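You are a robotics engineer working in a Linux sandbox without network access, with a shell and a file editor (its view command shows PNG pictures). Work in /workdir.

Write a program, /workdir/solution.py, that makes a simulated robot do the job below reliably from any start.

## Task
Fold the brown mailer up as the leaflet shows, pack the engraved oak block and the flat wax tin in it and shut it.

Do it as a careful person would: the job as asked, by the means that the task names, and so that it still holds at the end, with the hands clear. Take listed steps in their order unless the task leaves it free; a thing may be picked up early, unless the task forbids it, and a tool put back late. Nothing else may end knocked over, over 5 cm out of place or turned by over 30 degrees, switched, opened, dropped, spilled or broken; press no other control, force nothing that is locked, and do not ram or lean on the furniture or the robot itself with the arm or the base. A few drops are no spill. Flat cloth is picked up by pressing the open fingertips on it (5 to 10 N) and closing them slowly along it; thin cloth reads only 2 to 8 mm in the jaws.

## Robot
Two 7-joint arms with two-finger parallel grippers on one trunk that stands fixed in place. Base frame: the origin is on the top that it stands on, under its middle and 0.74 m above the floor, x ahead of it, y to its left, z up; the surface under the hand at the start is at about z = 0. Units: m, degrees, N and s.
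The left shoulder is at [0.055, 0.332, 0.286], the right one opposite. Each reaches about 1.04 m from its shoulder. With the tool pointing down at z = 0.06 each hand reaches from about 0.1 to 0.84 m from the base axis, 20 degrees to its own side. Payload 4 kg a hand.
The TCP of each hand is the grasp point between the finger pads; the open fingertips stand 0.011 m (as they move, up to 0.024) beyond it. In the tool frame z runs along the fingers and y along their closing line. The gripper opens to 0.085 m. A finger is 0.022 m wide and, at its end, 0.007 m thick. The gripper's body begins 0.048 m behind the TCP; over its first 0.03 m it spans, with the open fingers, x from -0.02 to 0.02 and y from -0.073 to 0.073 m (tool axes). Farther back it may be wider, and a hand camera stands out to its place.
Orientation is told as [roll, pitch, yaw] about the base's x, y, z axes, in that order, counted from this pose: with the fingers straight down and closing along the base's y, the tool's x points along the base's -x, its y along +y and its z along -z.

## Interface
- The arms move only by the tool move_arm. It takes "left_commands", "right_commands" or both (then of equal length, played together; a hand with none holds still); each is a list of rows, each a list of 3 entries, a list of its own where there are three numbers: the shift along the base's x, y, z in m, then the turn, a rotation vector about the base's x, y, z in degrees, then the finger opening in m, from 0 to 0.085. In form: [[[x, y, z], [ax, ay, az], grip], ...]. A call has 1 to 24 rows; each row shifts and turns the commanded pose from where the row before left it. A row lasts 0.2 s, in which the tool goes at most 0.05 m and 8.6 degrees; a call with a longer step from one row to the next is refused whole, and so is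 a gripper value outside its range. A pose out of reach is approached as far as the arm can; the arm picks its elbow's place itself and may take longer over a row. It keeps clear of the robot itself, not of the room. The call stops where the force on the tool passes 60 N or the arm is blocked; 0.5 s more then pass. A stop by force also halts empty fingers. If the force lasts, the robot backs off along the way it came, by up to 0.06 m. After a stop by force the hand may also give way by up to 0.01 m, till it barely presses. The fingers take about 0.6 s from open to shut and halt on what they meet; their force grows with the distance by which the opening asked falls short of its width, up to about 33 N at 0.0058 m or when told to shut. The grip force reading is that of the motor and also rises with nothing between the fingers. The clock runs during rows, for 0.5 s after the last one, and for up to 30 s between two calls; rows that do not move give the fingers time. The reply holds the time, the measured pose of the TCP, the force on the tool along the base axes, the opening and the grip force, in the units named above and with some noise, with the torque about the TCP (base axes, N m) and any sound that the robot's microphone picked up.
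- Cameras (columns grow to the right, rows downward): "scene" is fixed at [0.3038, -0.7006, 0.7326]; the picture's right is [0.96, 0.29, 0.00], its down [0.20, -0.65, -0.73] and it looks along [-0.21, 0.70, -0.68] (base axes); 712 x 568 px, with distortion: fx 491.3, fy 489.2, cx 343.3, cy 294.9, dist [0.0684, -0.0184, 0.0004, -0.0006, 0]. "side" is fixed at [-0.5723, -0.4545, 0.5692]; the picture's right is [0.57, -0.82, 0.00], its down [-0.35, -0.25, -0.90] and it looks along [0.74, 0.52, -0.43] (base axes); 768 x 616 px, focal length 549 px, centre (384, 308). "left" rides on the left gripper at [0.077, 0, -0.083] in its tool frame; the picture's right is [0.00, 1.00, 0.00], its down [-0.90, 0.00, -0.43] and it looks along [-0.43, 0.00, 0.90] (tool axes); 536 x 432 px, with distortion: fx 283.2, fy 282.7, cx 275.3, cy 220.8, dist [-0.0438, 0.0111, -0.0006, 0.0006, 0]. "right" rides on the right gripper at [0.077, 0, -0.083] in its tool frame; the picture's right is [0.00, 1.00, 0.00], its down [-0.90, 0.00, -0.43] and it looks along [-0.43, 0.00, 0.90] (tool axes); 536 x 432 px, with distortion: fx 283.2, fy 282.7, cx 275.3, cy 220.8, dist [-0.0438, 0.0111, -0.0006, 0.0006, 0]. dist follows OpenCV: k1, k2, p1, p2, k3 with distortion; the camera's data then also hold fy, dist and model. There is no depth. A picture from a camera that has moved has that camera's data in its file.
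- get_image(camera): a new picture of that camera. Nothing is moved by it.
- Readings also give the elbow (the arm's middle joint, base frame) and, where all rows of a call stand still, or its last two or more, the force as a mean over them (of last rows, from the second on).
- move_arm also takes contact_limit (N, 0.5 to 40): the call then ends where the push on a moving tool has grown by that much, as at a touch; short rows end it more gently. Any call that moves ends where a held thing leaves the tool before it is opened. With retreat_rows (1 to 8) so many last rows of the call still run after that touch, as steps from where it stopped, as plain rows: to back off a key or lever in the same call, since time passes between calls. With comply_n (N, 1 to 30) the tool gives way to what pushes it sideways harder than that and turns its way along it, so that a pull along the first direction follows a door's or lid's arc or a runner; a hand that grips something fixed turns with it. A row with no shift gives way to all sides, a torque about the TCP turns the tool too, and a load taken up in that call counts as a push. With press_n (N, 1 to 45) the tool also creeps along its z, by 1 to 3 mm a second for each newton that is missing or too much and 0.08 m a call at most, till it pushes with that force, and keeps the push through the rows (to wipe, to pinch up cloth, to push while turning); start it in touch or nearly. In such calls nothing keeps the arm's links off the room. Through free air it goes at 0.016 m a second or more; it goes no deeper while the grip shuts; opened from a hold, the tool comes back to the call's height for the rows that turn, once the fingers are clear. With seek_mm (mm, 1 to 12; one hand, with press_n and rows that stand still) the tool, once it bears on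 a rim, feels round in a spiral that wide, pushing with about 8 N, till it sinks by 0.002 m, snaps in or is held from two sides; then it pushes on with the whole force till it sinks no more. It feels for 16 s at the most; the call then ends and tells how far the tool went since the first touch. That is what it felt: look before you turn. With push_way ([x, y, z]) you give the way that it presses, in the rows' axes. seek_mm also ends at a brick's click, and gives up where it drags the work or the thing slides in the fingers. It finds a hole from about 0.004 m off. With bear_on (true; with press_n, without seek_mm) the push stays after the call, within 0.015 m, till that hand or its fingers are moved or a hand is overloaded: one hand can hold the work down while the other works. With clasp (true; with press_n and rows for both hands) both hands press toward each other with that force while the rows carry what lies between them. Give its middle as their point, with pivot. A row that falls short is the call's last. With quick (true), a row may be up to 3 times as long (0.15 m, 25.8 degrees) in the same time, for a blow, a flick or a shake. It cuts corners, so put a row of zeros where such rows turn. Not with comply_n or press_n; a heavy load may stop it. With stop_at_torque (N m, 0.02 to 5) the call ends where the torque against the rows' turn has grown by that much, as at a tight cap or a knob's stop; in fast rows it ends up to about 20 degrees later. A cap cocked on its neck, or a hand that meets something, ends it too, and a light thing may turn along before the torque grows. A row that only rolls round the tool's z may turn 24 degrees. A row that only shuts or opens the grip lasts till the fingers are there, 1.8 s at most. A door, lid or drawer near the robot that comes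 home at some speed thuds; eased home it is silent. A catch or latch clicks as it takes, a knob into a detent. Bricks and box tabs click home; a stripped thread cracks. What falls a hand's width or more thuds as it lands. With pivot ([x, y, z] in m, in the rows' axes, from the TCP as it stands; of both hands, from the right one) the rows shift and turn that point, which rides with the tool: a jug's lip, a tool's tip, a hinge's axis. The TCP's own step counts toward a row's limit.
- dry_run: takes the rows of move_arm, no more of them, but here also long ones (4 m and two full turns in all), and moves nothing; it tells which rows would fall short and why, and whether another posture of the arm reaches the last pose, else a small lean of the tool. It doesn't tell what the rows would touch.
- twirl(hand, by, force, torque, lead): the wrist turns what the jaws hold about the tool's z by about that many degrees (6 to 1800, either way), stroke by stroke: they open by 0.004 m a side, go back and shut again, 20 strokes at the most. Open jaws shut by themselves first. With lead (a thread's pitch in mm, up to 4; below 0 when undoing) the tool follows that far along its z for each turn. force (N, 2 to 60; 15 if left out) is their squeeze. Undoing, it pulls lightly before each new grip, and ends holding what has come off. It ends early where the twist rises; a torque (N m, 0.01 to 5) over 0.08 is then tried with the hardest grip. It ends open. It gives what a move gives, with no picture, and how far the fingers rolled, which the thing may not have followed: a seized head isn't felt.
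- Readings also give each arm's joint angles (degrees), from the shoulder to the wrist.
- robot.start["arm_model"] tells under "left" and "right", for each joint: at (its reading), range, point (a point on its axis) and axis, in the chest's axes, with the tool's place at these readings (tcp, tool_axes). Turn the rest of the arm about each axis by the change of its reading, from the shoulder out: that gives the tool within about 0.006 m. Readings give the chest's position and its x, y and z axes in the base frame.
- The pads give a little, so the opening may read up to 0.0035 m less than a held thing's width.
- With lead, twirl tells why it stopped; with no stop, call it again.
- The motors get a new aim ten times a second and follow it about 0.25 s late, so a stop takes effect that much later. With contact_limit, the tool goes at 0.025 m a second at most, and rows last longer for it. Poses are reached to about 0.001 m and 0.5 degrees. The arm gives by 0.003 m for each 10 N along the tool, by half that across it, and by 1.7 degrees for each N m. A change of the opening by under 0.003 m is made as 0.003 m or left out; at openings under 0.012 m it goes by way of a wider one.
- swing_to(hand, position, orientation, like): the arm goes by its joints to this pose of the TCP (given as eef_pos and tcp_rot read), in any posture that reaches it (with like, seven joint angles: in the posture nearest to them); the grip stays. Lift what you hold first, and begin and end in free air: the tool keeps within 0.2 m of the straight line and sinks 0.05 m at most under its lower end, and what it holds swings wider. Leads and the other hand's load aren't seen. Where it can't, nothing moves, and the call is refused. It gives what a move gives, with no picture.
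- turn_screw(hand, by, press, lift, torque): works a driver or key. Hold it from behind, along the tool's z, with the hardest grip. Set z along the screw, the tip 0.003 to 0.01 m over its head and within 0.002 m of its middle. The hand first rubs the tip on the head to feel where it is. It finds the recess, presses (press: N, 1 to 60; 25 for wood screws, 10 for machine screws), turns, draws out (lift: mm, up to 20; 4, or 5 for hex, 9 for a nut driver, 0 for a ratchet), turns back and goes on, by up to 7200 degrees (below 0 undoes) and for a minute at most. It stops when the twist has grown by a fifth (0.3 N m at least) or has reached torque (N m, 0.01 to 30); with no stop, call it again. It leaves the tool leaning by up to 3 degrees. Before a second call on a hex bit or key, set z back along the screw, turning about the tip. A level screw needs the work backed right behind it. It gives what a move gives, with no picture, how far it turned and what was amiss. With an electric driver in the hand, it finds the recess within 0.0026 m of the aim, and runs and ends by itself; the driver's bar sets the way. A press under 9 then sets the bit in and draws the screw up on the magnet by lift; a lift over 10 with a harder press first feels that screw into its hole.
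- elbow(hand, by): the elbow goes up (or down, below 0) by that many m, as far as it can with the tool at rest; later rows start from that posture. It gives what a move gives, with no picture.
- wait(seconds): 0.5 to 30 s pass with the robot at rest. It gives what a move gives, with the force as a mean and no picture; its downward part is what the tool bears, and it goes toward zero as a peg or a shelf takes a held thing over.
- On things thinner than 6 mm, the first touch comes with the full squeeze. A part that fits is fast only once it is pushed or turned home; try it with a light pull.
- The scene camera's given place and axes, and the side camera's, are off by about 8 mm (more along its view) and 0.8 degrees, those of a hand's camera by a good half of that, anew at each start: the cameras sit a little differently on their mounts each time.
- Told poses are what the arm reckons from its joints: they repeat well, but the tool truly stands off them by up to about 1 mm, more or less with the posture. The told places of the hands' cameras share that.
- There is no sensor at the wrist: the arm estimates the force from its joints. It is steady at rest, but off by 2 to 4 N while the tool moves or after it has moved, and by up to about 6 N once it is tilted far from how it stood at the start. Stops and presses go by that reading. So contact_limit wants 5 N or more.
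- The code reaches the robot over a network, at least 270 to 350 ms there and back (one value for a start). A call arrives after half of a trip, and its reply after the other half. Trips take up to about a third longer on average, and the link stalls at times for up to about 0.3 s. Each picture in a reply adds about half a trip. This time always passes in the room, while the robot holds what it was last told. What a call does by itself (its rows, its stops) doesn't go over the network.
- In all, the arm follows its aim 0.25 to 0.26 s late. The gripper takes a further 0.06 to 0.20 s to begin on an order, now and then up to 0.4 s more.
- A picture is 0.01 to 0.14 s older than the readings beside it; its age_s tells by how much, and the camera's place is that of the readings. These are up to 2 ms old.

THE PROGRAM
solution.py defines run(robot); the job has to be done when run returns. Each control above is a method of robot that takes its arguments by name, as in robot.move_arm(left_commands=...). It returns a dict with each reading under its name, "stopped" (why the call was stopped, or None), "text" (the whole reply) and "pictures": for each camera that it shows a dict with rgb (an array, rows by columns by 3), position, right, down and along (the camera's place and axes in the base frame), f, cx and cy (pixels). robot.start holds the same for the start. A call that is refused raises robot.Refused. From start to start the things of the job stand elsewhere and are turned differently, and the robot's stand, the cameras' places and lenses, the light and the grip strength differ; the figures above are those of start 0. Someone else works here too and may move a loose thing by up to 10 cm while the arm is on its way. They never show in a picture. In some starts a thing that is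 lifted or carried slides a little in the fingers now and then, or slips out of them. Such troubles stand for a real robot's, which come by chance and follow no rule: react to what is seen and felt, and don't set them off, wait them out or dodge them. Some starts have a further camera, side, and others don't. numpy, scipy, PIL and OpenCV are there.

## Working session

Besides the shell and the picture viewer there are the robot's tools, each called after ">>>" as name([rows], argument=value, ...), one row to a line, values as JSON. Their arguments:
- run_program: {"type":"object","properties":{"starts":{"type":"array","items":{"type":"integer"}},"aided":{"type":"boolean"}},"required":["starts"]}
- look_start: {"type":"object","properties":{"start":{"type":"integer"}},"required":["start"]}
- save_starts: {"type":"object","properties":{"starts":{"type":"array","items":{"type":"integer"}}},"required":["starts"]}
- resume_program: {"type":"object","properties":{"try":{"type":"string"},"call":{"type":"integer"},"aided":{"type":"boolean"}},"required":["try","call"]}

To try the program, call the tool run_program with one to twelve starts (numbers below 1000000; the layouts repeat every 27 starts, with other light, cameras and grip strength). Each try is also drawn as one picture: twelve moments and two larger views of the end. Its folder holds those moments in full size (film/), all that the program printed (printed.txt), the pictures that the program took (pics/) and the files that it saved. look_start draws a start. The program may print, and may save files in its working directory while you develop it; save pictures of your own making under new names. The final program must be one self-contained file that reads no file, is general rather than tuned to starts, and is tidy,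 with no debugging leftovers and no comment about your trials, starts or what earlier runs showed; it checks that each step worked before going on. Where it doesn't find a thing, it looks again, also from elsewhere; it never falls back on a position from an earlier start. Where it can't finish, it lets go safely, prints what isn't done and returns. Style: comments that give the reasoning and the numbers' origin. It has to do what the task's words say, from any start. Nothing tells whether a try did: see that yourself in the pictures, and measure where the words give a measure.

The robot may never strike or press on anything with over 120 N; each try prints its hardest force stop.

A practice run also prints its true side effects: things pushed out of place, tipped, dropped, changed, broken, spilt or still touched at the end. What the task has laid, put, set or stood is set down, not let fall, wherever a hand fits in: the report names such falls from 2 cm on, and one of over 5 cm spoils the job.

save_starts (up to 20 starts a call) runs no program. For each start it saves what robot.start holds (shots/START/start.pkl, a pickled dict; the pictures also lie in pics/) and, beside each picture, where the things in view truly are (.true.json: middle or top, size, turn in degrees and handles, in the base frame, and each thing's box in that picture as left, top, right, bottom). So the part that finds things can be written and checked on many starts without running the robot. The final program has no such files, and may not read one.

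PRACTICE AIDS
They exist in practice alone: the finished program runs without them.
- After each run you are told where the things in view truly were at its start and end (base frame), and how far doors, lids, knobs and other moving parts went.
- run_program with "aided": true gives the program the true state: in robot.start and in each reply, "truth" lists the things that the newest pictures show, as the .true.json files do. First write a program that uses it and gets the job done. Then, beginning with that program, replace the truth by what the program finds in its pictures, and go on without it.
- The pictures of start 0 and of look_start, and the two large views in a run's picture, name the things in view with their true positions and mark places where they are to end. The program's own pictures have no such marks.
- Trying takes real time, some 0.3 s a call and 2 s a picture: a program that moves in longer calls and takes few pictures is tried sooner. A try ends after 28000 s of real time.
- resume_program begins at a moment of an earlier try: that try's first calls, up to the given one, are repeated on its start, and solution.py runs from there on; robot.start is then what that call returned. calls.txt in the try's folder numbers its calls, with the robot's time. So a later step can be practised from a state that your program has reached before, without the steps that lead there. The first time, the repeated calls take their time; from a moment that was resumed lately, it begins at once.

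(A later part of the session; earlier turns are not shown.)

```bash
cd /workdir && sed -n 1,400p final/e_job.py
```

```text
# ---------------------------------------------------------------- the job

def placed(box, keys, side=1):
    """Keys in the mailer's frame, each a pose or (pose, opening), as keys for that side's hand."""
    return [(box @ key[0].on_side(side), key[1]) if isinstance(key, tuple) else box @ key.on_side(side)
            for key in keys]


def angles_of(panel, angles):
    return [{panel: angle} for angle in angles]


def apart(one, other):
    """How far two places differ: mm, with a degree as the 2 mm it makes at the mailer's side."""
    return np.linalg.norm((one.p - other.p)[:2]) + 2 * abs(wrap(one.yaw - other.yaw))


class Job:
    def __init__(self, robot):
        self.arms = Arms(robot)
        self.eyes = Eyes(self.arms)
        self.box = None      # the mailer's place
        self.angles = {}     # its folds
        self.loose = []      # the raised panels that nothing holds at their angle
        self.items = {}      # where the block and the tin lie on the table; None for one that is lost
        self.table = None    # the plan's cells that are table, with nothing else on it
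        self.holder = self.grip = None   # the hand that pinches the front wall, and its pose on the mailer
        self.troubles = 0    # in the present step

    # ------------------------------------------------------------ looking

    def shape(self):
        return mailer_shape(self.box, self.angles)

    def rest(self, *hands, off=None):
        """Lifts hands to where they see the mailer and leave the other hand room over it, or over `off`."""
        work = off or self.box or Frame()
        for hand in hands or SIDE:
            side = SIDE[hand]
            watch = WATCH.shifted(0, np.clip(side * work.p[1] - 20, 0, 220), 0).on_side(side)
            if np.linalg.norm(self.arms.at[hand].p - watch.p) > 25:
                self.arms.travel(hand, watch, 85)

    def look(self, *hands, expect=None, choices=(), views=None):
        """Measures the mailer anew. With `expect`, it is trouble if it is not where it was.

        Each of the `choices` lists sets of angles that some panels may have."""
        views = views or [self.eyes.view(hand) for hand in hands or SIDE]
        before, believed = self.box, self.angles
        self.choose(views, choices, believed)
        self.box, self.angles = self.eyes.follow_mailer(views, self.box, self.angles, self.loose)
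        if expect and apart(before, self.box) > expect:
            raise Trouble('the mailer has moved')
        if self.holder:
            # The pads tell the wall's plane better than a picture does. Along it, it may have slid.
            self.check_pinch()
            held = self.arms.at[self.holder] @ self.grip.inverse()
            slid = held.inverse()(self.box.p)[1]
            self.box, self.grip = flat(*held((0, slid, 0))[:2], held.yaw), self.grip.shifted(0, -slid, 0)
        self.choose(views, choices, believed)

    def choose(self, views, choices, believed):
        """Takes the angles with which the silhouette suits the pictures best.

        A panel seen nearly edge-on says little, so each degree off the belief counts as 3 pixels."""
        def cost(option):
            return (misfit(views, mailer_shape(self.box, {**self.angles, **option}))
                    + 3 * sum(abs(angle - believed.get(name, 0)) for name, angle in option.items()))

        for options in choices:
            self.angles = {**self.angles, **min(options, key=cost)}

    def approach(self, hand, hover, side=1, choices=()):
        """Goes over the work and looks once more, since things may be moved while the arm travels."""
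        self.arms.travel(hand, eased(hand, self.box @ hover.on_side(side)), 85)
        other = OTHER[hand]
        self.look(hand, *[other] * int(self.arms.at[other].p[2] > 100), expect=20, choices=choices)

    def survey(self, lookouts):
        self.arms.play({hand: [(Frame(at.R, (min(at.p[0], 470), at.p[1], 360)), 85)]   # up, and within reach
                        for hand, at in self.arms.at.items()})
        views = []
        for lookout in lookouts:
            for hand, side in SIDE.items():
                self.arms.swing(hand, lookout.on_side(side))
            views += [self.eyes.view(hand) for hand in SIDE]
        return views

    def find_things(self):
        views = self.survey(LOOKOUTS)
        self.eyes.learn_table(views)
        self.box = self.eyes.find_blank(views) or self.eyes.find_blank(views + self.survey(MORE_LOOKOUTS))
        if not self.box:
            raise Trouble('the mailer is not in sight')
        self.items = {name: self.eyes.find_item(name, views, self.shape()) for name in ITEM_WIDTH}
        things = self.shape() + [part for name in self.items for part in item_shape(name, self.place_of(name))]
        self.table = (shares(views)['bare'] > 0.5) | grown(footprint(things), 4)

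    def place_of(self, name):
        """Where an item lies. One that is lost is looked for, from other places too."""
        views = []
        for lookouts in (LOOKOUTS, MORE_LOOKOUTS):
            if not self.items[name]:
                views += self.survey(lookouts)
                self.items[name] = self.eyes.find_item(name, views, self.shape())
        if not self.items[name]:
            raise Trouble(f'the {name} is not in sight')
        return self.items[name]

    # ------------------------------------------------------------ holding and moving the mailer

    def work(self, hand, keys, side=1, **options):
        return self.arms.move(hand, *placed(self.box, keys, side), **options)

    def both(self, keys, **options):
        return self.arms.play({hand: placed(self.box, keys, side) for hand, side in SIDE.items()}, **options)

    def hold_down(self, hand, press):
        """Shut fingers on the base; 11 mm past the touch the arm's give makes about 25 N."""
        self.approach(hand, press.shifted(0, 0, 130))
        self.work(hand, [(press.shifted(0, 0, 130), 0), press.shifted(0, 0, 12)])
        if not self.arms.lower(hand, 20):
            raise Trouble('felt nothing to press on')
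        self.arms.move(hand, self.arms.at[hand].shifted(0, 0, -11), step=5)

    def pinch(self, hand, grip):
        """Takes the front wall. It leans out by up to 20 degrees, so the fingers start further out."""
        self.let_go()
        self.rest(OTHER[hand])
        self.approach(hand, grip.shifted(-7, 0, 130))
        self.work(hand, [(grip.shifted(-8, 0, 0).at_height(100), 55)])
        if not self.work(hand, [grip.shifted(-5, 0, 35), grip], contact_limit=12):
            raise Trouble('the fingers met something on their way over the front wall')
        self.arms.grip(hand, 0)
        self.holder, self.grip = hand, grip
        self.angles['front'] = 90
        self.check_pinch()

    def check_flap(self, hands, what):
        if not all(1.2 < self.arms.width(hand) < 2 * CARD for hand in hands):
            raise Trouble(f'{what} is not between the fingers')

    def check_pinch(self):
        self.check_flap([self.holder], 'the front wall')

    def carry(self, *places):
        self.arms.move(self.holder, *[place @ self.grip for place in places], step=15)
        self.box = places[-1]
        self.check_pinch()

    def let_go(self):
        if self.holder:
            hand, self.holder = self.holder, None
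            self.arms.grip(hand, 40)
            self.work(hand, [self.grip.shifted(-4, 0, 0).at_height(110)])
            self.rest(hand)

    def bring(self, stand):
        """Takes the mailer to a stand by its front wall, with a new pinch where the wrist runs out."""
        for _ in range(4):
            if apart(self.box, stand) < 16:
                return
            self.let_go()
            way = clear_way(self.box, stand)
            hand, grip, reach = plan_pinch(way, 5 if len(self.items) == 2 else 35)   # over what is packed
            if reach < 2:
                break
            self.pinch(hand, grip)
            self.carry(*way[1:reach])
            self.let_go()
            self.look()
        if apart(self.box, stand) > 16:
            raise Trouble('could not bring the mailer to where it can be worked on')

    def leave_at(self, stand):
        if self.holder:
            self.rest(OTHER[self.holder], off=stand)
            self.carry(*clear_way(self.box, stand)[1:])
            self.let_go()
        self.bring(stand)

    def hold_at(self, hand, grip, stand):
        """Ends with that pinch at that stand."""
        if self.holder != hand or not np.allclose(self.grip.p, grip.p, atol=15):
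            way = clear_way(self.box, stand)[:-2]   # the stands themselves are chosen to be just in reach
            if pinch_reach(hand, grip, way) < len(way):
                self.leave_at(stand)
            self.pinch(hand, grip)
        self.carry(*clear_way(self.box, stand)[1:])

    def cramped(self):
        """Whether the blank's front wall lies flat and too near the trunk to be raised there."""
        if self.angles.get('front', 0) > 20 or abs(self.box.yaw) > 90:
            return False
        edge = beads(self.box((-112, -140, 15)), self.box((-112, 140, 15)), 16)
        return gap(edge, TRUNK) < 0 or not plan_front(self.box)

    def draw_blank(self):
        """Slides the flat blank from under the mast, a finger in each notch between ear and wing.

        Fingers that only press on the card slip on it as easily as it slips on the table."""
        way = straight_way(self.box, FRONT_STAND)

        def finger(hand, place, u, v, z):
            tip = eased(hand, place @ pose(u, v, z, 0, 0, 180 * (hand == 'right')).on_side(SIDE[hand]))
            return tip.shifted(0, 0, abs(tip.R[2, :2]) @ PAD)

        def fingers(*keys, step=15):
            self.arms.play({hand: [(finger(hand, *key), 0) for key in keys] for hand in SIDE}, step)

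        for hand in SIDE:
            self.arms.travel(hand, finger(hand, self.box, 146, 152, 130), 85)
        self.look(expect=20)
        fingers((self.box, 146, 152, 130), (self.box, 146, 152, 12), step=30)
        fingers((self.box, 146, 152, -2), (self.box, 138.3, 133, -2), step=6)
        fingers(*[(place, 138.3, 133, -2) for place in way[1:]], step=8)
        self.box = FRONT_STAND
        fingers((self.box, 143, 145, -1), (self.box, 143, 145, 100))
        self.rest()
        self.look()

    # ------------------------------------------------------------ the block and the tin

    def bench(self):
        """The cells that the blank and the fingers round it will pass over."""
        if self.loose == ['lid']:   # it is a box by now
            return grown(footprint(self.shape()), 70 / CELL)
        places = [side_stand(side, x, y) for side in (1, -1) for x, y in ((168, 38), (232, 66))]
        shapes = [mailer_shape(place, {'front': 76, 'back': 76}) for place in places]
        if 'back' not in self.angles:
            start = self.box
            if self.cramped():
                shapes += [mailer_shape(place, {}) for place in straight_way(start, FRONT_STAND)]
                start = FRONT_STAND
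            shapes += [mailer_shape(place, {'front': 76}) for place in clear_way(start, BACK_STAND)]
        return grown(footprint(sum(shapes, [])), 28 / CELL)

    def obstacles(self, name):
        """For each hand, what it has to keep off while it moves this item."""
        raised = edge_points([part for panel, part in zip(PANELS, self.shape())
                              if panel.endswith(('lid', 'tuck', 'wing'))])[::3]
        balls = [TRUNK, fence(self.table), np.c_[raised, np.zeros(len(raised))][raised[:, 2] > 30]]
        balls += [beads(place((-25 * (other == 'block'), 0, 0)), place((25 * (other == 'block'), 0, 0)), 28)
                  for other, place in self.items.items() if other != name and place]
        return {hand: np.vstack(balls + [self.arms.balls(OTHER[hand]) + (0, 0, 0, ARM_GAP)]) for hand in SIDE}

    def park(self, name):
        """Sets an item down on bare table off the bench, if possible where it can be taken from straight above."""
        place = self.place_of(name)
        others = [part for other, at in self.items.items() if other != name and at for part in item_shape(other, at)]
        taken = self.bench() | grown(footprint(others), 30 / CELL)   # with room for the fingers
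        free = ndimage.binary_closing(self.table, iterations=2) & ~taken
        room = cv2.distanceTransform(np.uint8(free), cv2.DIST_L2, 5) * CELL
        spots = PLAN_CORNER + 7 * CELL * np.argwhere(room[::7, ::7] > np.linalg.norm(ITEM_SLABS[name].corners[0]) + 12)

        def awkwardness(spot):
            upright = any(all(feasible(hand, pose(*spot, 3, 0, 0, camera), 85) for camera in (0, 90 * side))
                          for hand, side in SIDE.items())
            return np.linalg.norm(spot - place.p[:2]) + 2000 * (not upright)

        goals = [(spot, range(0, 360, 45)) for spot in sorted(spots[(spots[:, 0] > -60) & (spots[:, 0] < 290)],
                                                              key=awkwardness)]
        set_down = self.transfer(name, goals, (0, 10, -10, 20, -20, 30, -30, 40, -40), into=None)
        if not set_down:
            raise Trouble(f'found no place for the {name} that a hand can take it to')
        self.items[name] = set_down

    def transfer(self, name, goals, leans, into):
        """Picks an item up and sets it down at one of the goals. Returns its new place, or None if
        no hand can do that."""
        arms = self.arms
        for _ in range(3):
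            place = self.place_of(name)
            self.rest(off=place)
            plan = plan_transfer(name, place, goals, leans, self.obstacles(name), into, self.troubles)
            if not plan:
                return None
            hand, grasp, keys, end = plan
            arms.travel(hand, grasp.backed(ITEM_HOVER), 85)
            seen = self.items[name] = self.eyes.find_item(name, [self.eyes.view(hand)], self.shape())
            if seen:   # either end of the block will do, and the tin is round
                seen = flat(*seen.p[:2], place.yaw + (name == 'block') * wrap(2 * (seen.yaw - place.yaw)) / 2)
                if apart(seen, place) < 25:
                    break
        else:
            raise Trouble(f'the {name} is not where it was seen')
        goal = end @ grasp.inverse() @ place
        grasp = seen @ place.inverse() @ grasp
        arms.move(hand, grasp.backed(45))
        if not arms.move(hand, grasp, contact_limit=10):
            raise Trouble(f'the fingers met something on their way down to the {name}')
        arms.grip(hand, 0)
        self.items[name] = None

        def check_grasp():
            if abs(arms.width(hand) - ITEM_WIDTH[name]) > 6:
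                raise Trouble(f'the {name} is not in the fingers')

        def set_down(tip, shove=(0, 0, 0)):
            arms.move(hand, tip.at_height(arms.at[hand].p[2]))
            low = tip.shifted(0, 0, 12)
            arms.move(hand, low, low.shifted(*shove), tip.shifted(*shove).shifted(0, 0, -4), step=5, contact_limit=8)
            check_grasp()
            return arms.at[hand].p[2] < tip.p[2] + 12

        def release():
            arms.grip(hand, ITEM_WIDTH[name] + 7)
            arms.move(hand, arms.at[hand].backed(ITEM_HOVER))

        check_grasp()
        arms.move(hand, *keys)
        check_grasp()
        if into:
            self.look(OTHER[hand])
            end = self.box @ into.inverse() @ end
        # The block is shoved up to the back wall, 10 mm off, or the tuck would come down on it.
        shove = self.box.R[:, 0] * (12 if into and name == 'block' else 0)
        if (into and apart(self.box, into) > 30) or not set_down(end, shove):
            arms.move(hand, *keys[::-1])
            set_down(grasp)
            release()
            self.items[name] = seen
            raise Trouble(f'the {name} did not go into its place')
        release()
        self.rest()
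        return goal

    def clear_bench(self):
        for name in self.items:
            if (footprint(item_shape(name, self.place_of(name))) & self.bench()).any():
                self.park(name)

    def pack(self, name):
        self.leave_at(BOX_STAND)
        (u, v), cameras = BERTHS[name]
        for _ in range(2):
            goals = [(self.box((u, v, 0))[:2], [self.box.yaw + camera for camera in cameras])]
            if self.transfer(name, goals, (0, 6, -6), into=self.box):
                del self.items[name]
                return
            self.park(name)   # it lies where it can only be taken at a slant
        raise Trouble(f'no hand can take the {name} into the mailer')

    # ------------------------------------------------------------ the folds

    def feel_edge(self, hand, bite):
        """The pictures may be 5 mm off, and each mm of bite adds about 3 N. So the finger edges up to
        the card till it pushes with 15 N, and the mailer is taken to lie accordingly."""
        idle = self.arms.force(hand)
        for shift in range(-9, 8, 2):
            self.work(hand, [bite.shifted(shift, 0, 0)], step=5)
            if (idle - self.arms.force(hand)) @ self.box.R[:, 0] > 15:
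                self.box = self.box @ flat(shift, 0)
                return
        raise Trouble('felt no edge')

    def raise_front(self):
        self.clear_bench()
        self.rest()
        if self.angles.get('front', 0) > 55:   # enough for the pinch that follows
            return
        for _ in range(3):
            if self.cramped():
                self.draw_blank()
        plan = plan_front(self.box)
        if not plan:
            raise Trouble('the hands cannot get at the front wall')
        holder, press, lifter, (first, second, push) = plan
        self.hold_down(holder, press)
        outside = first[0].shifted(-15, 0, 0)
        self.approach(lifter, outside.shifted(0, 0, 130))
        self.work(lifter, [(outside.shifted(0, 0, 130), 0), outside.at_height(12)])
        self.work(lifter, [outside], step=5)
        self.feel_edge(lifter, first[0])
        self.angles['front'], self.loose = 45, ['front']
        for stroke in (first, second + push):
            self.work(lifter, stroke, step=7)
            self.arms.wait(3)
        away = Frame(push[-1].R, (-100, push[-1].p[1], 54))
        self.work(lifter, [away, away.at_height(130)])
        self.rest(lifter)
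        self.work(holder, [press.shifted(0, 0, 100)])
        self.rest()
        self.angles['front'] = 76
        self.look(choices=[angles_of('front', range(0, 100, 5))])
        if self.angles['front'] < 60:
            raise Trouble('the front wall did not stay up')

    def lift_lid(self):
        """Takes the tuck's edge up by friction, as at the front wall. That leaves the edge a little
        off the table, so that the finger can then go deeper and sweep it over."""
        outside = lid_edge(0, 258, 0)
        self.approach('left', outside.at_height(130))
        self.work('left', [(outside.at_height(130), 0), outside.at_height(10)])
        # Where the lid hangs over the table's edge, the finger can go below it.
        self.arms.lower('left', 24)
        under = 2.5 - self.arms.at['left'].p[2]
        self.work('left', [lid_edge(0, 256, under), lid_edge(0, 244, under)], step=5)
        self.work('left', [lid_edge(angle, radius, under + 0.5 * (angle > 2)) for angle, radius in (
            (1, 244), (2, 244), (5, 244), (10, 243.3), (15, 242.3), (20, 240.7), (24, 239.3), (28, 238))], step=12)
```

```bash
cd /workdir && sed -n 400,760p final/e_job.py
```

```text
            (1, 244), (2, 244), (5, 244), (10, 243.3), (15, 242.3), (20, 240.7), (24, 239.3), (28, 238))], step=12)
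        self.work('left', [lid_edge(*key) for key in ((20, 245, 3), (12, 252, 3), (6, 262, 3))], step=20)

    def sweep_lid(self):
        """Folds the lid over to about 115 degrees, from where it springs back to about 55."""
        end = folded(self.angles)['tuck']((TUCK_HINGE + 62, 0, 0))
        keys = [key for key in LID_SWEEP if key.p[2] > end[2] - 40]
        self.work('left', [keys[0].shifted(max(0, end[0] + 25 - keys[0].p[0]), 0, 0)] + keys, step=22)
        self.work('left', LID_SWEEP[-2:-6:-1] + [pose(300, BACK_LINE, 150)], step=30)
        self.rest('left')
        self.choose([self.eyes.view('left')], [angles_of('lid', range(0, 90, 4))], {'lid': 55})
        self.loose = ['front', 'lid']

    def pinch_flap(self, grips, reach, what):
        """Slides open fingers `reach` mm along standing flaps and shuts them. `grips` are by hand."""
        for hand, grip in grips.items():
            self.arms.travel(hand, grip.backed(reach), 70)
        if not self.arms.play({hand: [grip] for hand, grip in grips.items()}, contact_limit=8):
            raise Trouble(f'the fingers met something on their way over {what}')
        self.arms.play({hand: [(grip, 0)] for hand, grip in grips.items()})
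        self.check_flap(grips, what)

    def raise_back(self):
        """A push on the lid only bends the lid's own hinge. But a pinched wing fixes the lid, and
        the back wall then has to follow like a crank."""
        self.clear_bench()
        back = self.angles.get('back', 0)
        self.hold_at('right', pinch_at(BACK_LINE, 90), back_stand(back))
        if back + self.angles.get('lid', 0) < 12:
            self.lift_lid()
            self.sweep_lid()
        elif back + self.angles['lid'] < 40:
            self.arms.travel('left', self.box @ pose(325, BACK_LINE, 240), 0)
            self.sweep_lid()
        slope = back + self.angles['lid']
        if slope < 40:
            raise Trouble('the lid did not come up')
        self.pinch_flap({'left': self.box @ crank_grip(back, slope)}, 130, 'the wing')
        self.angles['back'], self.loose = 45, ['front', 'back', 'lid']
        if back < 20:
            # At small angles the pull would tip the base up rather than fold the crease. So for the
            # first 60 degrees the holder spreads its fingers and bears on the base with the inner one.
            spread = self.grip.shifted(36, 0, 0).at_height(CARD - shortfall(80) - 6)
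            self.work('right', [(self.grip, 30), (spread.at_height(self.grip.p[2]), 80)], step=15)
            self.work('right', [spread], step=5)
            self.work('left', [crank_grip(angle, slope) for angle in (*np.linspace(back, 60, 7)[1:], 48, 38, 30)], step=10)
            self.work('right', [spread.at_height(self.grip.p[2]), (self.grip, 30)], step=15)
            self.arms.grip('right', 0)
            self.check_pinch()
            back = 30
        # The holder shifts the mailer as the lid comes up, so that the other hand stays within reach.
        angles = np.linspace(back, 143, 10)[1:]
        self.arms.play({'left': [back_stand(angle) @ crank_grip(angle, np.interp(angle, (back, 120), (slope, 90)))
                                 for angle in angles],
                        'right': [back_stand(angle) @ self.grip for angle in angles]}, step=12)
        self.box = FOLD_STAND
        self.arms.wait(3)
        self.work('left', [crank_grip(*fold) for fold in ((128, 90), (112, 90), (96, 88), (82, 82))], step=15)
        self.arms.grip('left', 40)
        self.arms.move('left', self.arms.at['left'].backed(125))
        self.angles.update(back=72, lid=0)
        self.rest('left')
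        self.look('left', choices=[[{'back': back, 'lid': slope - back}
                                    for back in range(0, 100, 6) for slope in range(24, 110, 6)]])
        if self.angles['back'] < 50:
            raise Trouble('the back wall did not stay up')

    def crease_back(self):
        """The lid's weight pulls the back wall out by 10 degrees, so it is folded as far as it goes.

        The leaning hand pushes on the wall itself. The lid meets the holder and is bent back, out of
        the way of the next steps; the ears meet the flat side panels and are bent back too."""
        self.hold_at('right', pinch_at(BACK_LINE, 90), BACK_STAND)
        self.look('left', expect=20)
        u, _, z = folded(self.angles)['tuck']((TUCK_HINGE + 62, 0, 0))
        # The hand leans more than the lid does, or the tuck's edge would catch on the wrist.
        inward = [pose(u, BACK_LINE, z, lean, 0, 0) for u, z, lean in (
            (u + 75, z + 30, 5), (u + 70, z - 60, 14), (u / 2 + 110, z / 2 - 45, 30), (135, 36, 42))]
        arc = [behind('back', {'back': angle}, (HALF_DEPTH + 56, BACK_LINE),
                      aim(np.interp(angle, (70, 110), (42, 35)), 0, 0)) for angle in (*range(63, 164, 10), 169, 175)]
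        self.arms.travel('left', self.box @ inward[0], 0)
        self.work('left', inward[1:], step=25)
        # The ears give way only slowly, so the last degrees are taken with pauses.
        for keys in (arc[:-2], arc[-2:-1], arc[-1:]):
            self.work('left', keys, step=10)
            self.arms.wait(3)
        self.work('right', [Frame(aim(8, 0, 90), self.grip.p)])
        self.arms.wait(7)
        self.work('right', [self.grip])
        self.work('left', arc[-2:2:-1] + [pose(u, BACK_LINE, z, lean, 0, 0) for u, z, lean in (
            (120, 45, 36), (170, 45, 33), (235, 35, 20), (280, 45, 5), (285, 150, 0))], step=20)
        self.angles.update({'back': 84, 'lid': -42, 'left back ear': -38, 'right back ear': -38})
        self.rest('left')
        self.look('left', choices=[[{'back': back, 'lid': slope - back}
                                    for back in range(40, 96, 4) for slope in range(24, 100, 6)]])
        if self.angles['back'] < 65 or self.angles['lid'] > -12:
            raise Trouble('the back wall was not folded all the way')

    def side_look(self, hand, *choices):
        self.approach(hand, pose(-12, 135, 185, 0, 0, 90), SIDE[hand], choices)

    def hold_for(self, hand, x, y):
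        """The other hand takes the front wall, well away from the side where this one is to work."""
        side = SIDE[hand]
        self.hold_at(OTHER[hand], pinch_at(-45, -90).on_side(side), side_stand(side, x, y))

    def fold_ears(self, hand):
        arms, side = self.arms, SIDE[hand]
        self.hold_for(hand, 205, 54)
        self.side_look(hand)
        arms.grip(hand, 0)
        arms.swing(hand, self.box @ FRONT_EAR[0].at_height(90).on_side(side))
        self.work(hand, FRONT_EAR, side, step=15)
        arms.wait(4)
        self.work(hand, FRONT_EAR[-2:3:-1] + [pose(-15, 135, 32, 0, 0, 30), pose(-10, 140, 100, 0, 0, 30)], side, step=20)
        for part, step in ((BACK_EAR[:4], 25), (BACK_EAR[4:], 15)):
            stands = [side_stand(side, *at) for at, _ in part]
            arms.play({hand: [eased(hand, stand @ key.on_side(side)) for stand, (_, key) in zip(stands, part)],
                       self.holder: [stand @ self.grip for stand in stands]}, step)
            self.box = stands[-1]
        arms.wait(4)
        away = [BACK_EAR[-2][1], BACK_EAR[-3][1], pose(0, 140, 40, 5, 15, 125), pose(-10, 150, 130, 5, 10, 100)]
        arms.move(hand, *[eased(hand, key) for key in placed(self.box, away, side)], step=20)
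        self.check_pinch()
        ears = (f'{hand} front ear', f'{hand} back ear')
        self.angles.update(dict.fromkeys(ears, 85))
        self.side_look(hand, *[angles_of(ear, (85, 5, -20, -45)) for ear in ears])
        if min(self.angles[ear] for ear in ears) < 85:
            raise Trouble('an ear did not stay in')

    def roll_wall(self, hand):
        arms, side = self.arms, SIDE[hand]
        self.hold_for(hand, 232, 66)
        self.side_look(hand)
        arms.clicks = 0
        # The holder tips the mailer up, so that the fingers get under the side panel.
        arms.grip(hand, 0)
        outside = pose(-8, 280, 12, 20, 32, 80)
        arms.swing(hand, self.box @ outside.at_height(110).on_side(side))
        self.work(hand, [outside], side)
        held = arms.at[self.holder]
        arms.move(self.holder, held.shifted(6, 0, 38), step=10)
        self.work(hand, [outside.shifted(0, -10, -3), outside.shifted(0, -37, -3)], side, step=10)
        arms.play({self.holder: [held], hand: placed(self.box, SIDE_WALL[:1], side)}, step=10)
        self.work(hand, SIDE_WALL[1:], side, step=13)
        # The outer pad stays on the outer wall while the inner one draws the inner wall to it.
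        self.work(hand, [(pose(0, 106 - opening / 2, 16, 0, 0, 0), opening) for opening in (30, 24, 18)], side)
        # Then the pads slide down the pinched wall and drag the tabs into their slots.
        for _ in range(4):
            self.work(hand, [(pose(0, 99, 24, 0, 0, 0), 17)], side)
            self.work(hand, [(pose(0, 100, 24, 0, 0, 0), 0)], side)
            self.work(hand, [pose(0, 100, -3, 0, 0, 0)], side, step=1.5, contact_limit=40)
            self.work(hand, [pose(0, 100, 7, 0, 0, 0)], side)
            if arms.clicks:
                break
        arms.grip(hand, 40)
        self.work(hand, [pose(0, 101, 90, 0, 0, 0)], side)
        if not arms.clicks:   # a push on top, 7 mm past the touch
            arms.grip(hand, 0)
            self.work(hand, [pose(10, 98, 78, 0, 0, 0)], side)
            self.work(hand, [pose(10, 98, 63, 0, 0, 0)], side, step=3)
            arms.wait(2)
        self.work(hand, [pose(0, 98, 130, 0, 0, 0)], side)
        if not arms.clicks:
            raise Trouble('its tabs did not click home')
        self.angles.update({f'{hand} outer': 90, f'{hand} top': 82, f'{hand} inner': 98, f'{hand} front ear': 90,
                            f'{hand} back ear': 90, 'front': 90, 'back': 88})
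        self.loose = ['lid']

    def hold_by_the_right(self):
        """A shallow pinch, over what is packed, leaning out of the other hand's way."""
        self.hold_at('right', pinch_at(-55, 90, z=35, lean_v=-10), TUCK_STAND)

    def stand_lid(self, radius):
        """Pushes the lid 14 degrees past upright, from behind its far end; it springs back to upright."""
        self.hold_by_the_right()
        self.rest('left')
        self.look('left')
        now = vec(self.angles['back'], min(self.angles['lid'] - 6, -10))
        keys = [pose(*folded({'back': back, 'lid': lid})['lid']((LID_HINGE + radius, 60, 0)) + (11, 0, -22))
                for back, lid in np.linspace(now, (90, 16), 8)]
        self.arms.travel('left', self.box @ keys[0].shifted(8, 0, 0).at_height(280), 0)
        self.work('left', [keys[0].shifted(8, 0, 0)] + keys, step=15)
        self.arms.wait(3)
        clear = keys[-1].shifted(radius / 3, 0, 0)
        self.work('left', [clear, clear.shifted(10, 0, 60)], step=20)
        self.rest('left')
        self.angles.update(back=88, lid=0)
        self.look('left', choices=[angles_of('lid', range(-50, 20, 3))])
        if self.angles['lid'] < -15:
            raise Trouble('the lid did not stay upright')

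    def crease_wings(self):
        """Both at once, so that their pulls cancel and the box needs no holder."""
        self.leave_at(BOX_STAND)
        self.rest()
        self.look()
        # The open fingers take in 30 degrees to either side, so a second go suits flat and creased wings.
        lid, start = self.angles['lid'], 30 * any(wing in self.angles for wing in WINGS)
        self.pinch_flap({hand: self.box @ wing_grip(lid, start).on_side(side) for hand, side in SIDE.items()},
                        125, 'a wing')
        self.angles.update(dict.fromkeys(WINGS, 60))
        self.both([wing_grip(lid * (1 - wing / 105), wing) for wing in range(start + 15, 106, 15)])
        self.arms.wait(3)
        self.check_flap(SIDE, 'a wing')
        self.both([wing_grip(0, wing) for wing in (90, 75, 62)])
        self.both([(wing_grip(0, 62), 30)])
        self.both([wing_grip(0, 62).backed(125)])
        self.rest()
        self.angles['lid'] = 0
        self.look(choices=[angles_of(wing, range(0, 90, 10)) for wing in WINGS])
        if min(self.angles[wing] for wing in WINGS) < 40:
            raise Trouble('a wing did not keep its crease')

    def crease_tuck(self):
        """The lid is drawn back as the tuck is rolled forward, so that the hand stays nearly upright."""
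        self.hold_by_the_right()
        self.rest('left')
        self.look('left', expect=20)
        self.pinch_flap({'left': self.box @ tuck_grip(self.angles['lid'], 20 * ('tuck' in self.angles))}, 75, 'the tuck')
        self.angles['tuck'] = 50
        self.work('left', [tuck_grip(*key) for key in ((-20, 20), (-40, 40), (-58, 58), (-62, 75), (-62, 92), (-62, 108))],
                  step=15)
        self.arms.wait(3)
        self.check_flap(['left'], 'the tuck')
        self.work('left', [tuck_grip(-50, 86), tuck_grip(-36, 63)])
        self.arms.grip('left', 40)
        self.work('left', [tuck_grip(-36, 63).backed(55)])
        self.rest('left')
        self.angles['lid'] = -15
        self.look('left', choices=[angles_of('tuck', range(0, 90, 5))])
        if self.angles['tuck'] < 25:
            raise Trouble('the tuck did not keep its crease')

    def look_at_lid(self):
        """From 30 degrees on the wings reach down inside the side walls; above that they spring out."""
        self.rest()
        self.look(choices=[[{'lid': lid, 'tuck': tuck, **dict.fromkeys(WINGS, 88 if lid >= 30 else 60)}
                            for lid in range(90, -21, -3) for tuck in (90, 70, 50)]])

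    def lower_lid(self):
        """Each hand holds a wing square to the lid and brings it down inside the side wall. There
        the wings' friction keeps the lid about half shut, if it is let back slowly."""
        self.leave_at(BOX_STAND)
        self.look_at_lid()
        lid = np.clip(self.angles['lid'] - 3, -6, 15)
        start, opening = corner_hold(lid, 60, 8, 26, 84)
        for hand, side in SIDE.items():
            self.arms.travel(hand, self.box @ start.shifted(8, 55, 55).on_side(side), 85)
        self.look(expect=20)
        self.both([(start.shifted(*by), opening) for by in ((8, 55, 55), (4, 28, 10), (2, 4, 0))], step=15)
        self.both([corner_hold(*key) for key in (
            (lid + 3, 80, 8, 26, 84), (lid + 3, 99, 8, 26, 84), (20, 99, 8, 24, 84), (30, 99, 10, 23, 85),
            (40, 99, 12, 22, 86), (50, 99, 14, 22, 87), (65, 97, 17, 22, 91))], step=8)
        self.arms.wait(3)
        self.both([corner_hold(65, 84, 17, 22, 91)], step=8)
        self.both([corner_hold(lid, 84, 15, 22, 91) for lid in range(58, 29, -7)], step=3)
        last = corner_hold(30, 84, 15, 22, 91)[0]
        self.both([last.shifted(15, 60, 15), last.shifted(15, 80, 60)], step=20)
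        self.box = self.box @ flat(-9, 0)   # the push on the lid slides the box
        self.angles.update({'lid': 42, **dict.fromkeys(WINGS, 88)})
        self.look_at_lid()
        if self.angles['lid'] < 33:
            raise Trouble('the wings did not stay inside the walls')

    def tuck_in(self):
        """One hand backs the box. The other bends the tuck under and leads it behind the front wall."""
        if self.angles['lid'] < 33:
            self.lower_lid()
        # A jolt would let the lid slip up, so the box is not touched till a pad is over the lid.
        self.approach('left', pose(108, 20, 140, 12, 0, 0))
        self.work('left', [(pose(92, 20, 45, 15, 0, 0), 80), pose(80, 20, 40, 15, 0, 0)], step=15)
        first, opening = nose_hold(min(45, self.angles['lid'] - 3), 62, 46, 94, 4)
        self.arms.travel('right', self.box @ first.shifted(0, 0, 50), opening)
        self.work('right', [first, nose_hold(45, 70, 48, 92, 4)], step=10)
        self.work('left', [pose(69, 20, 40, 15, 0, 0)], step=3)
        keys = [nose_hold(*key) for key in (
            (46, 80, 48, 92, 4), (47, 92, 48, 90, 4), (48, 105, 47, 84, 3), (49, 118, 46, 80),
            (58, 118, 40, 78), (64, 114, 34, 78), (70, 108, 26, 80), (75, 104, 17, 84))]
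        self.work('right', keys, step=10)
        last, opening = keys[-1]
        self.work('right', [(last.shifted(*(-8 * last.R[:, 1])), opening + 16)])
        self.work('right', [last.shifted(-12, 0, 30)], step=5)
        over = pose(-30, 0, 150, -10, 0, 90)
        self.work('right', [over])
        self.arms.grip('right', 0)
        self.work('right', [over.at_height(69)], step=12)
        self.arms.wait(4)
        self.work('right', [over])
        self.work('left', [pose(95, 20, 150, 15, 0, 0)])
        self.angles.update(lid=90, tuck=90)
        self.look_at_lid()
        if self.angles['lid'] < 83 or self.angles['tuck'] < 70:
            raise Trouble('the lid did not stay shut')

    # ------------------------------------------------------------ the whole

    def back_off(self):
        """Opens the fingers, draws them back the way they point, and lifts the hands clear."""
        self.holder = None
        for hand in SIDE:
            if self.arms.at[hand].p[2] < LANE - 40:
                if 1.2 < self.arms.width(hand) < 20:
                    self.arms.grip(hand, 35)
                self.arms.move(hand, self.arms.at[hand].backed(90), step=20, contact_limit=25)
        self.rest()

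    def take_stock(self):
        """After trouble the loose panels may have any angle, and the mailer may be out of view."""
        choices = [angles_of(name, range(-48 * (name == 'lid'), 97, 6)) for name in self.loose]
        try:
            self.look(choices=choices)
        except Trouble:
            views = self.survey(LOOKOUTS)
            self.rest()
            self.look(choices=choices, views=views)

    def steps(self):
        return [('find the mailer, the block and the tin', self.find_things),
                ('move the block and the tin out of the way', self.clear_bench),
                ('raise the front wall', self.raise_front),
                ('raise the back wall', self.raise_back),
                ('crease the back wall', self.crease_back),
                ('fold in the left ears', lambda: self.fold_ears('left')),
                ('fold in the right ears', lambda: self.fold_ears('right')),
                ('roll the right wall over', lambda: self.roll_wall('right')),
                ('roll the left wall over', lambda: self.roll_wall('left')),
                ('pack the block', lambda: self.pack('block')),
                ('pack the tin', lambda: self.pack('tin')),
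                ('stand the lid upright', lambda: self.stand_lid(LID + 63)),
                ('crease the wings', self.crease_wings),
                ('crease the tuck', self.crease_tuck),
                ('stand the lid upright again', lambda: self.stand_lid(LID)),
                ('lower the lid with its wings inside', self.lower_lid),
                ('tuck the lid in', self.tuck_in)]

    def attempt(self, what, step):
        """Tries a step up to six times, with a fresh look after each trouble."""
        for self.troubles in range(6):
            try:
                if self.troubles and self.box:
                    self.take_stock()
                step()
                return True
            except Trouble as trouble:
                print(f'Trying to {what}: {trouble}.')
            try:
                self.back_off()
            except Trouble as trouble:
                print(f'Backing off: {trouble}.')
        return False


def run(robot):
    job = Job(robot)
    steps = job.steps()
    for index, (what, step) in enumerate(steps):
        if not job.attempt(what, step):
            print('Not done: ' + '; '.join(what for what, _ in steps[index:]) + '.')
            return
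    print('The mailer is folded, packed and shut.')
```

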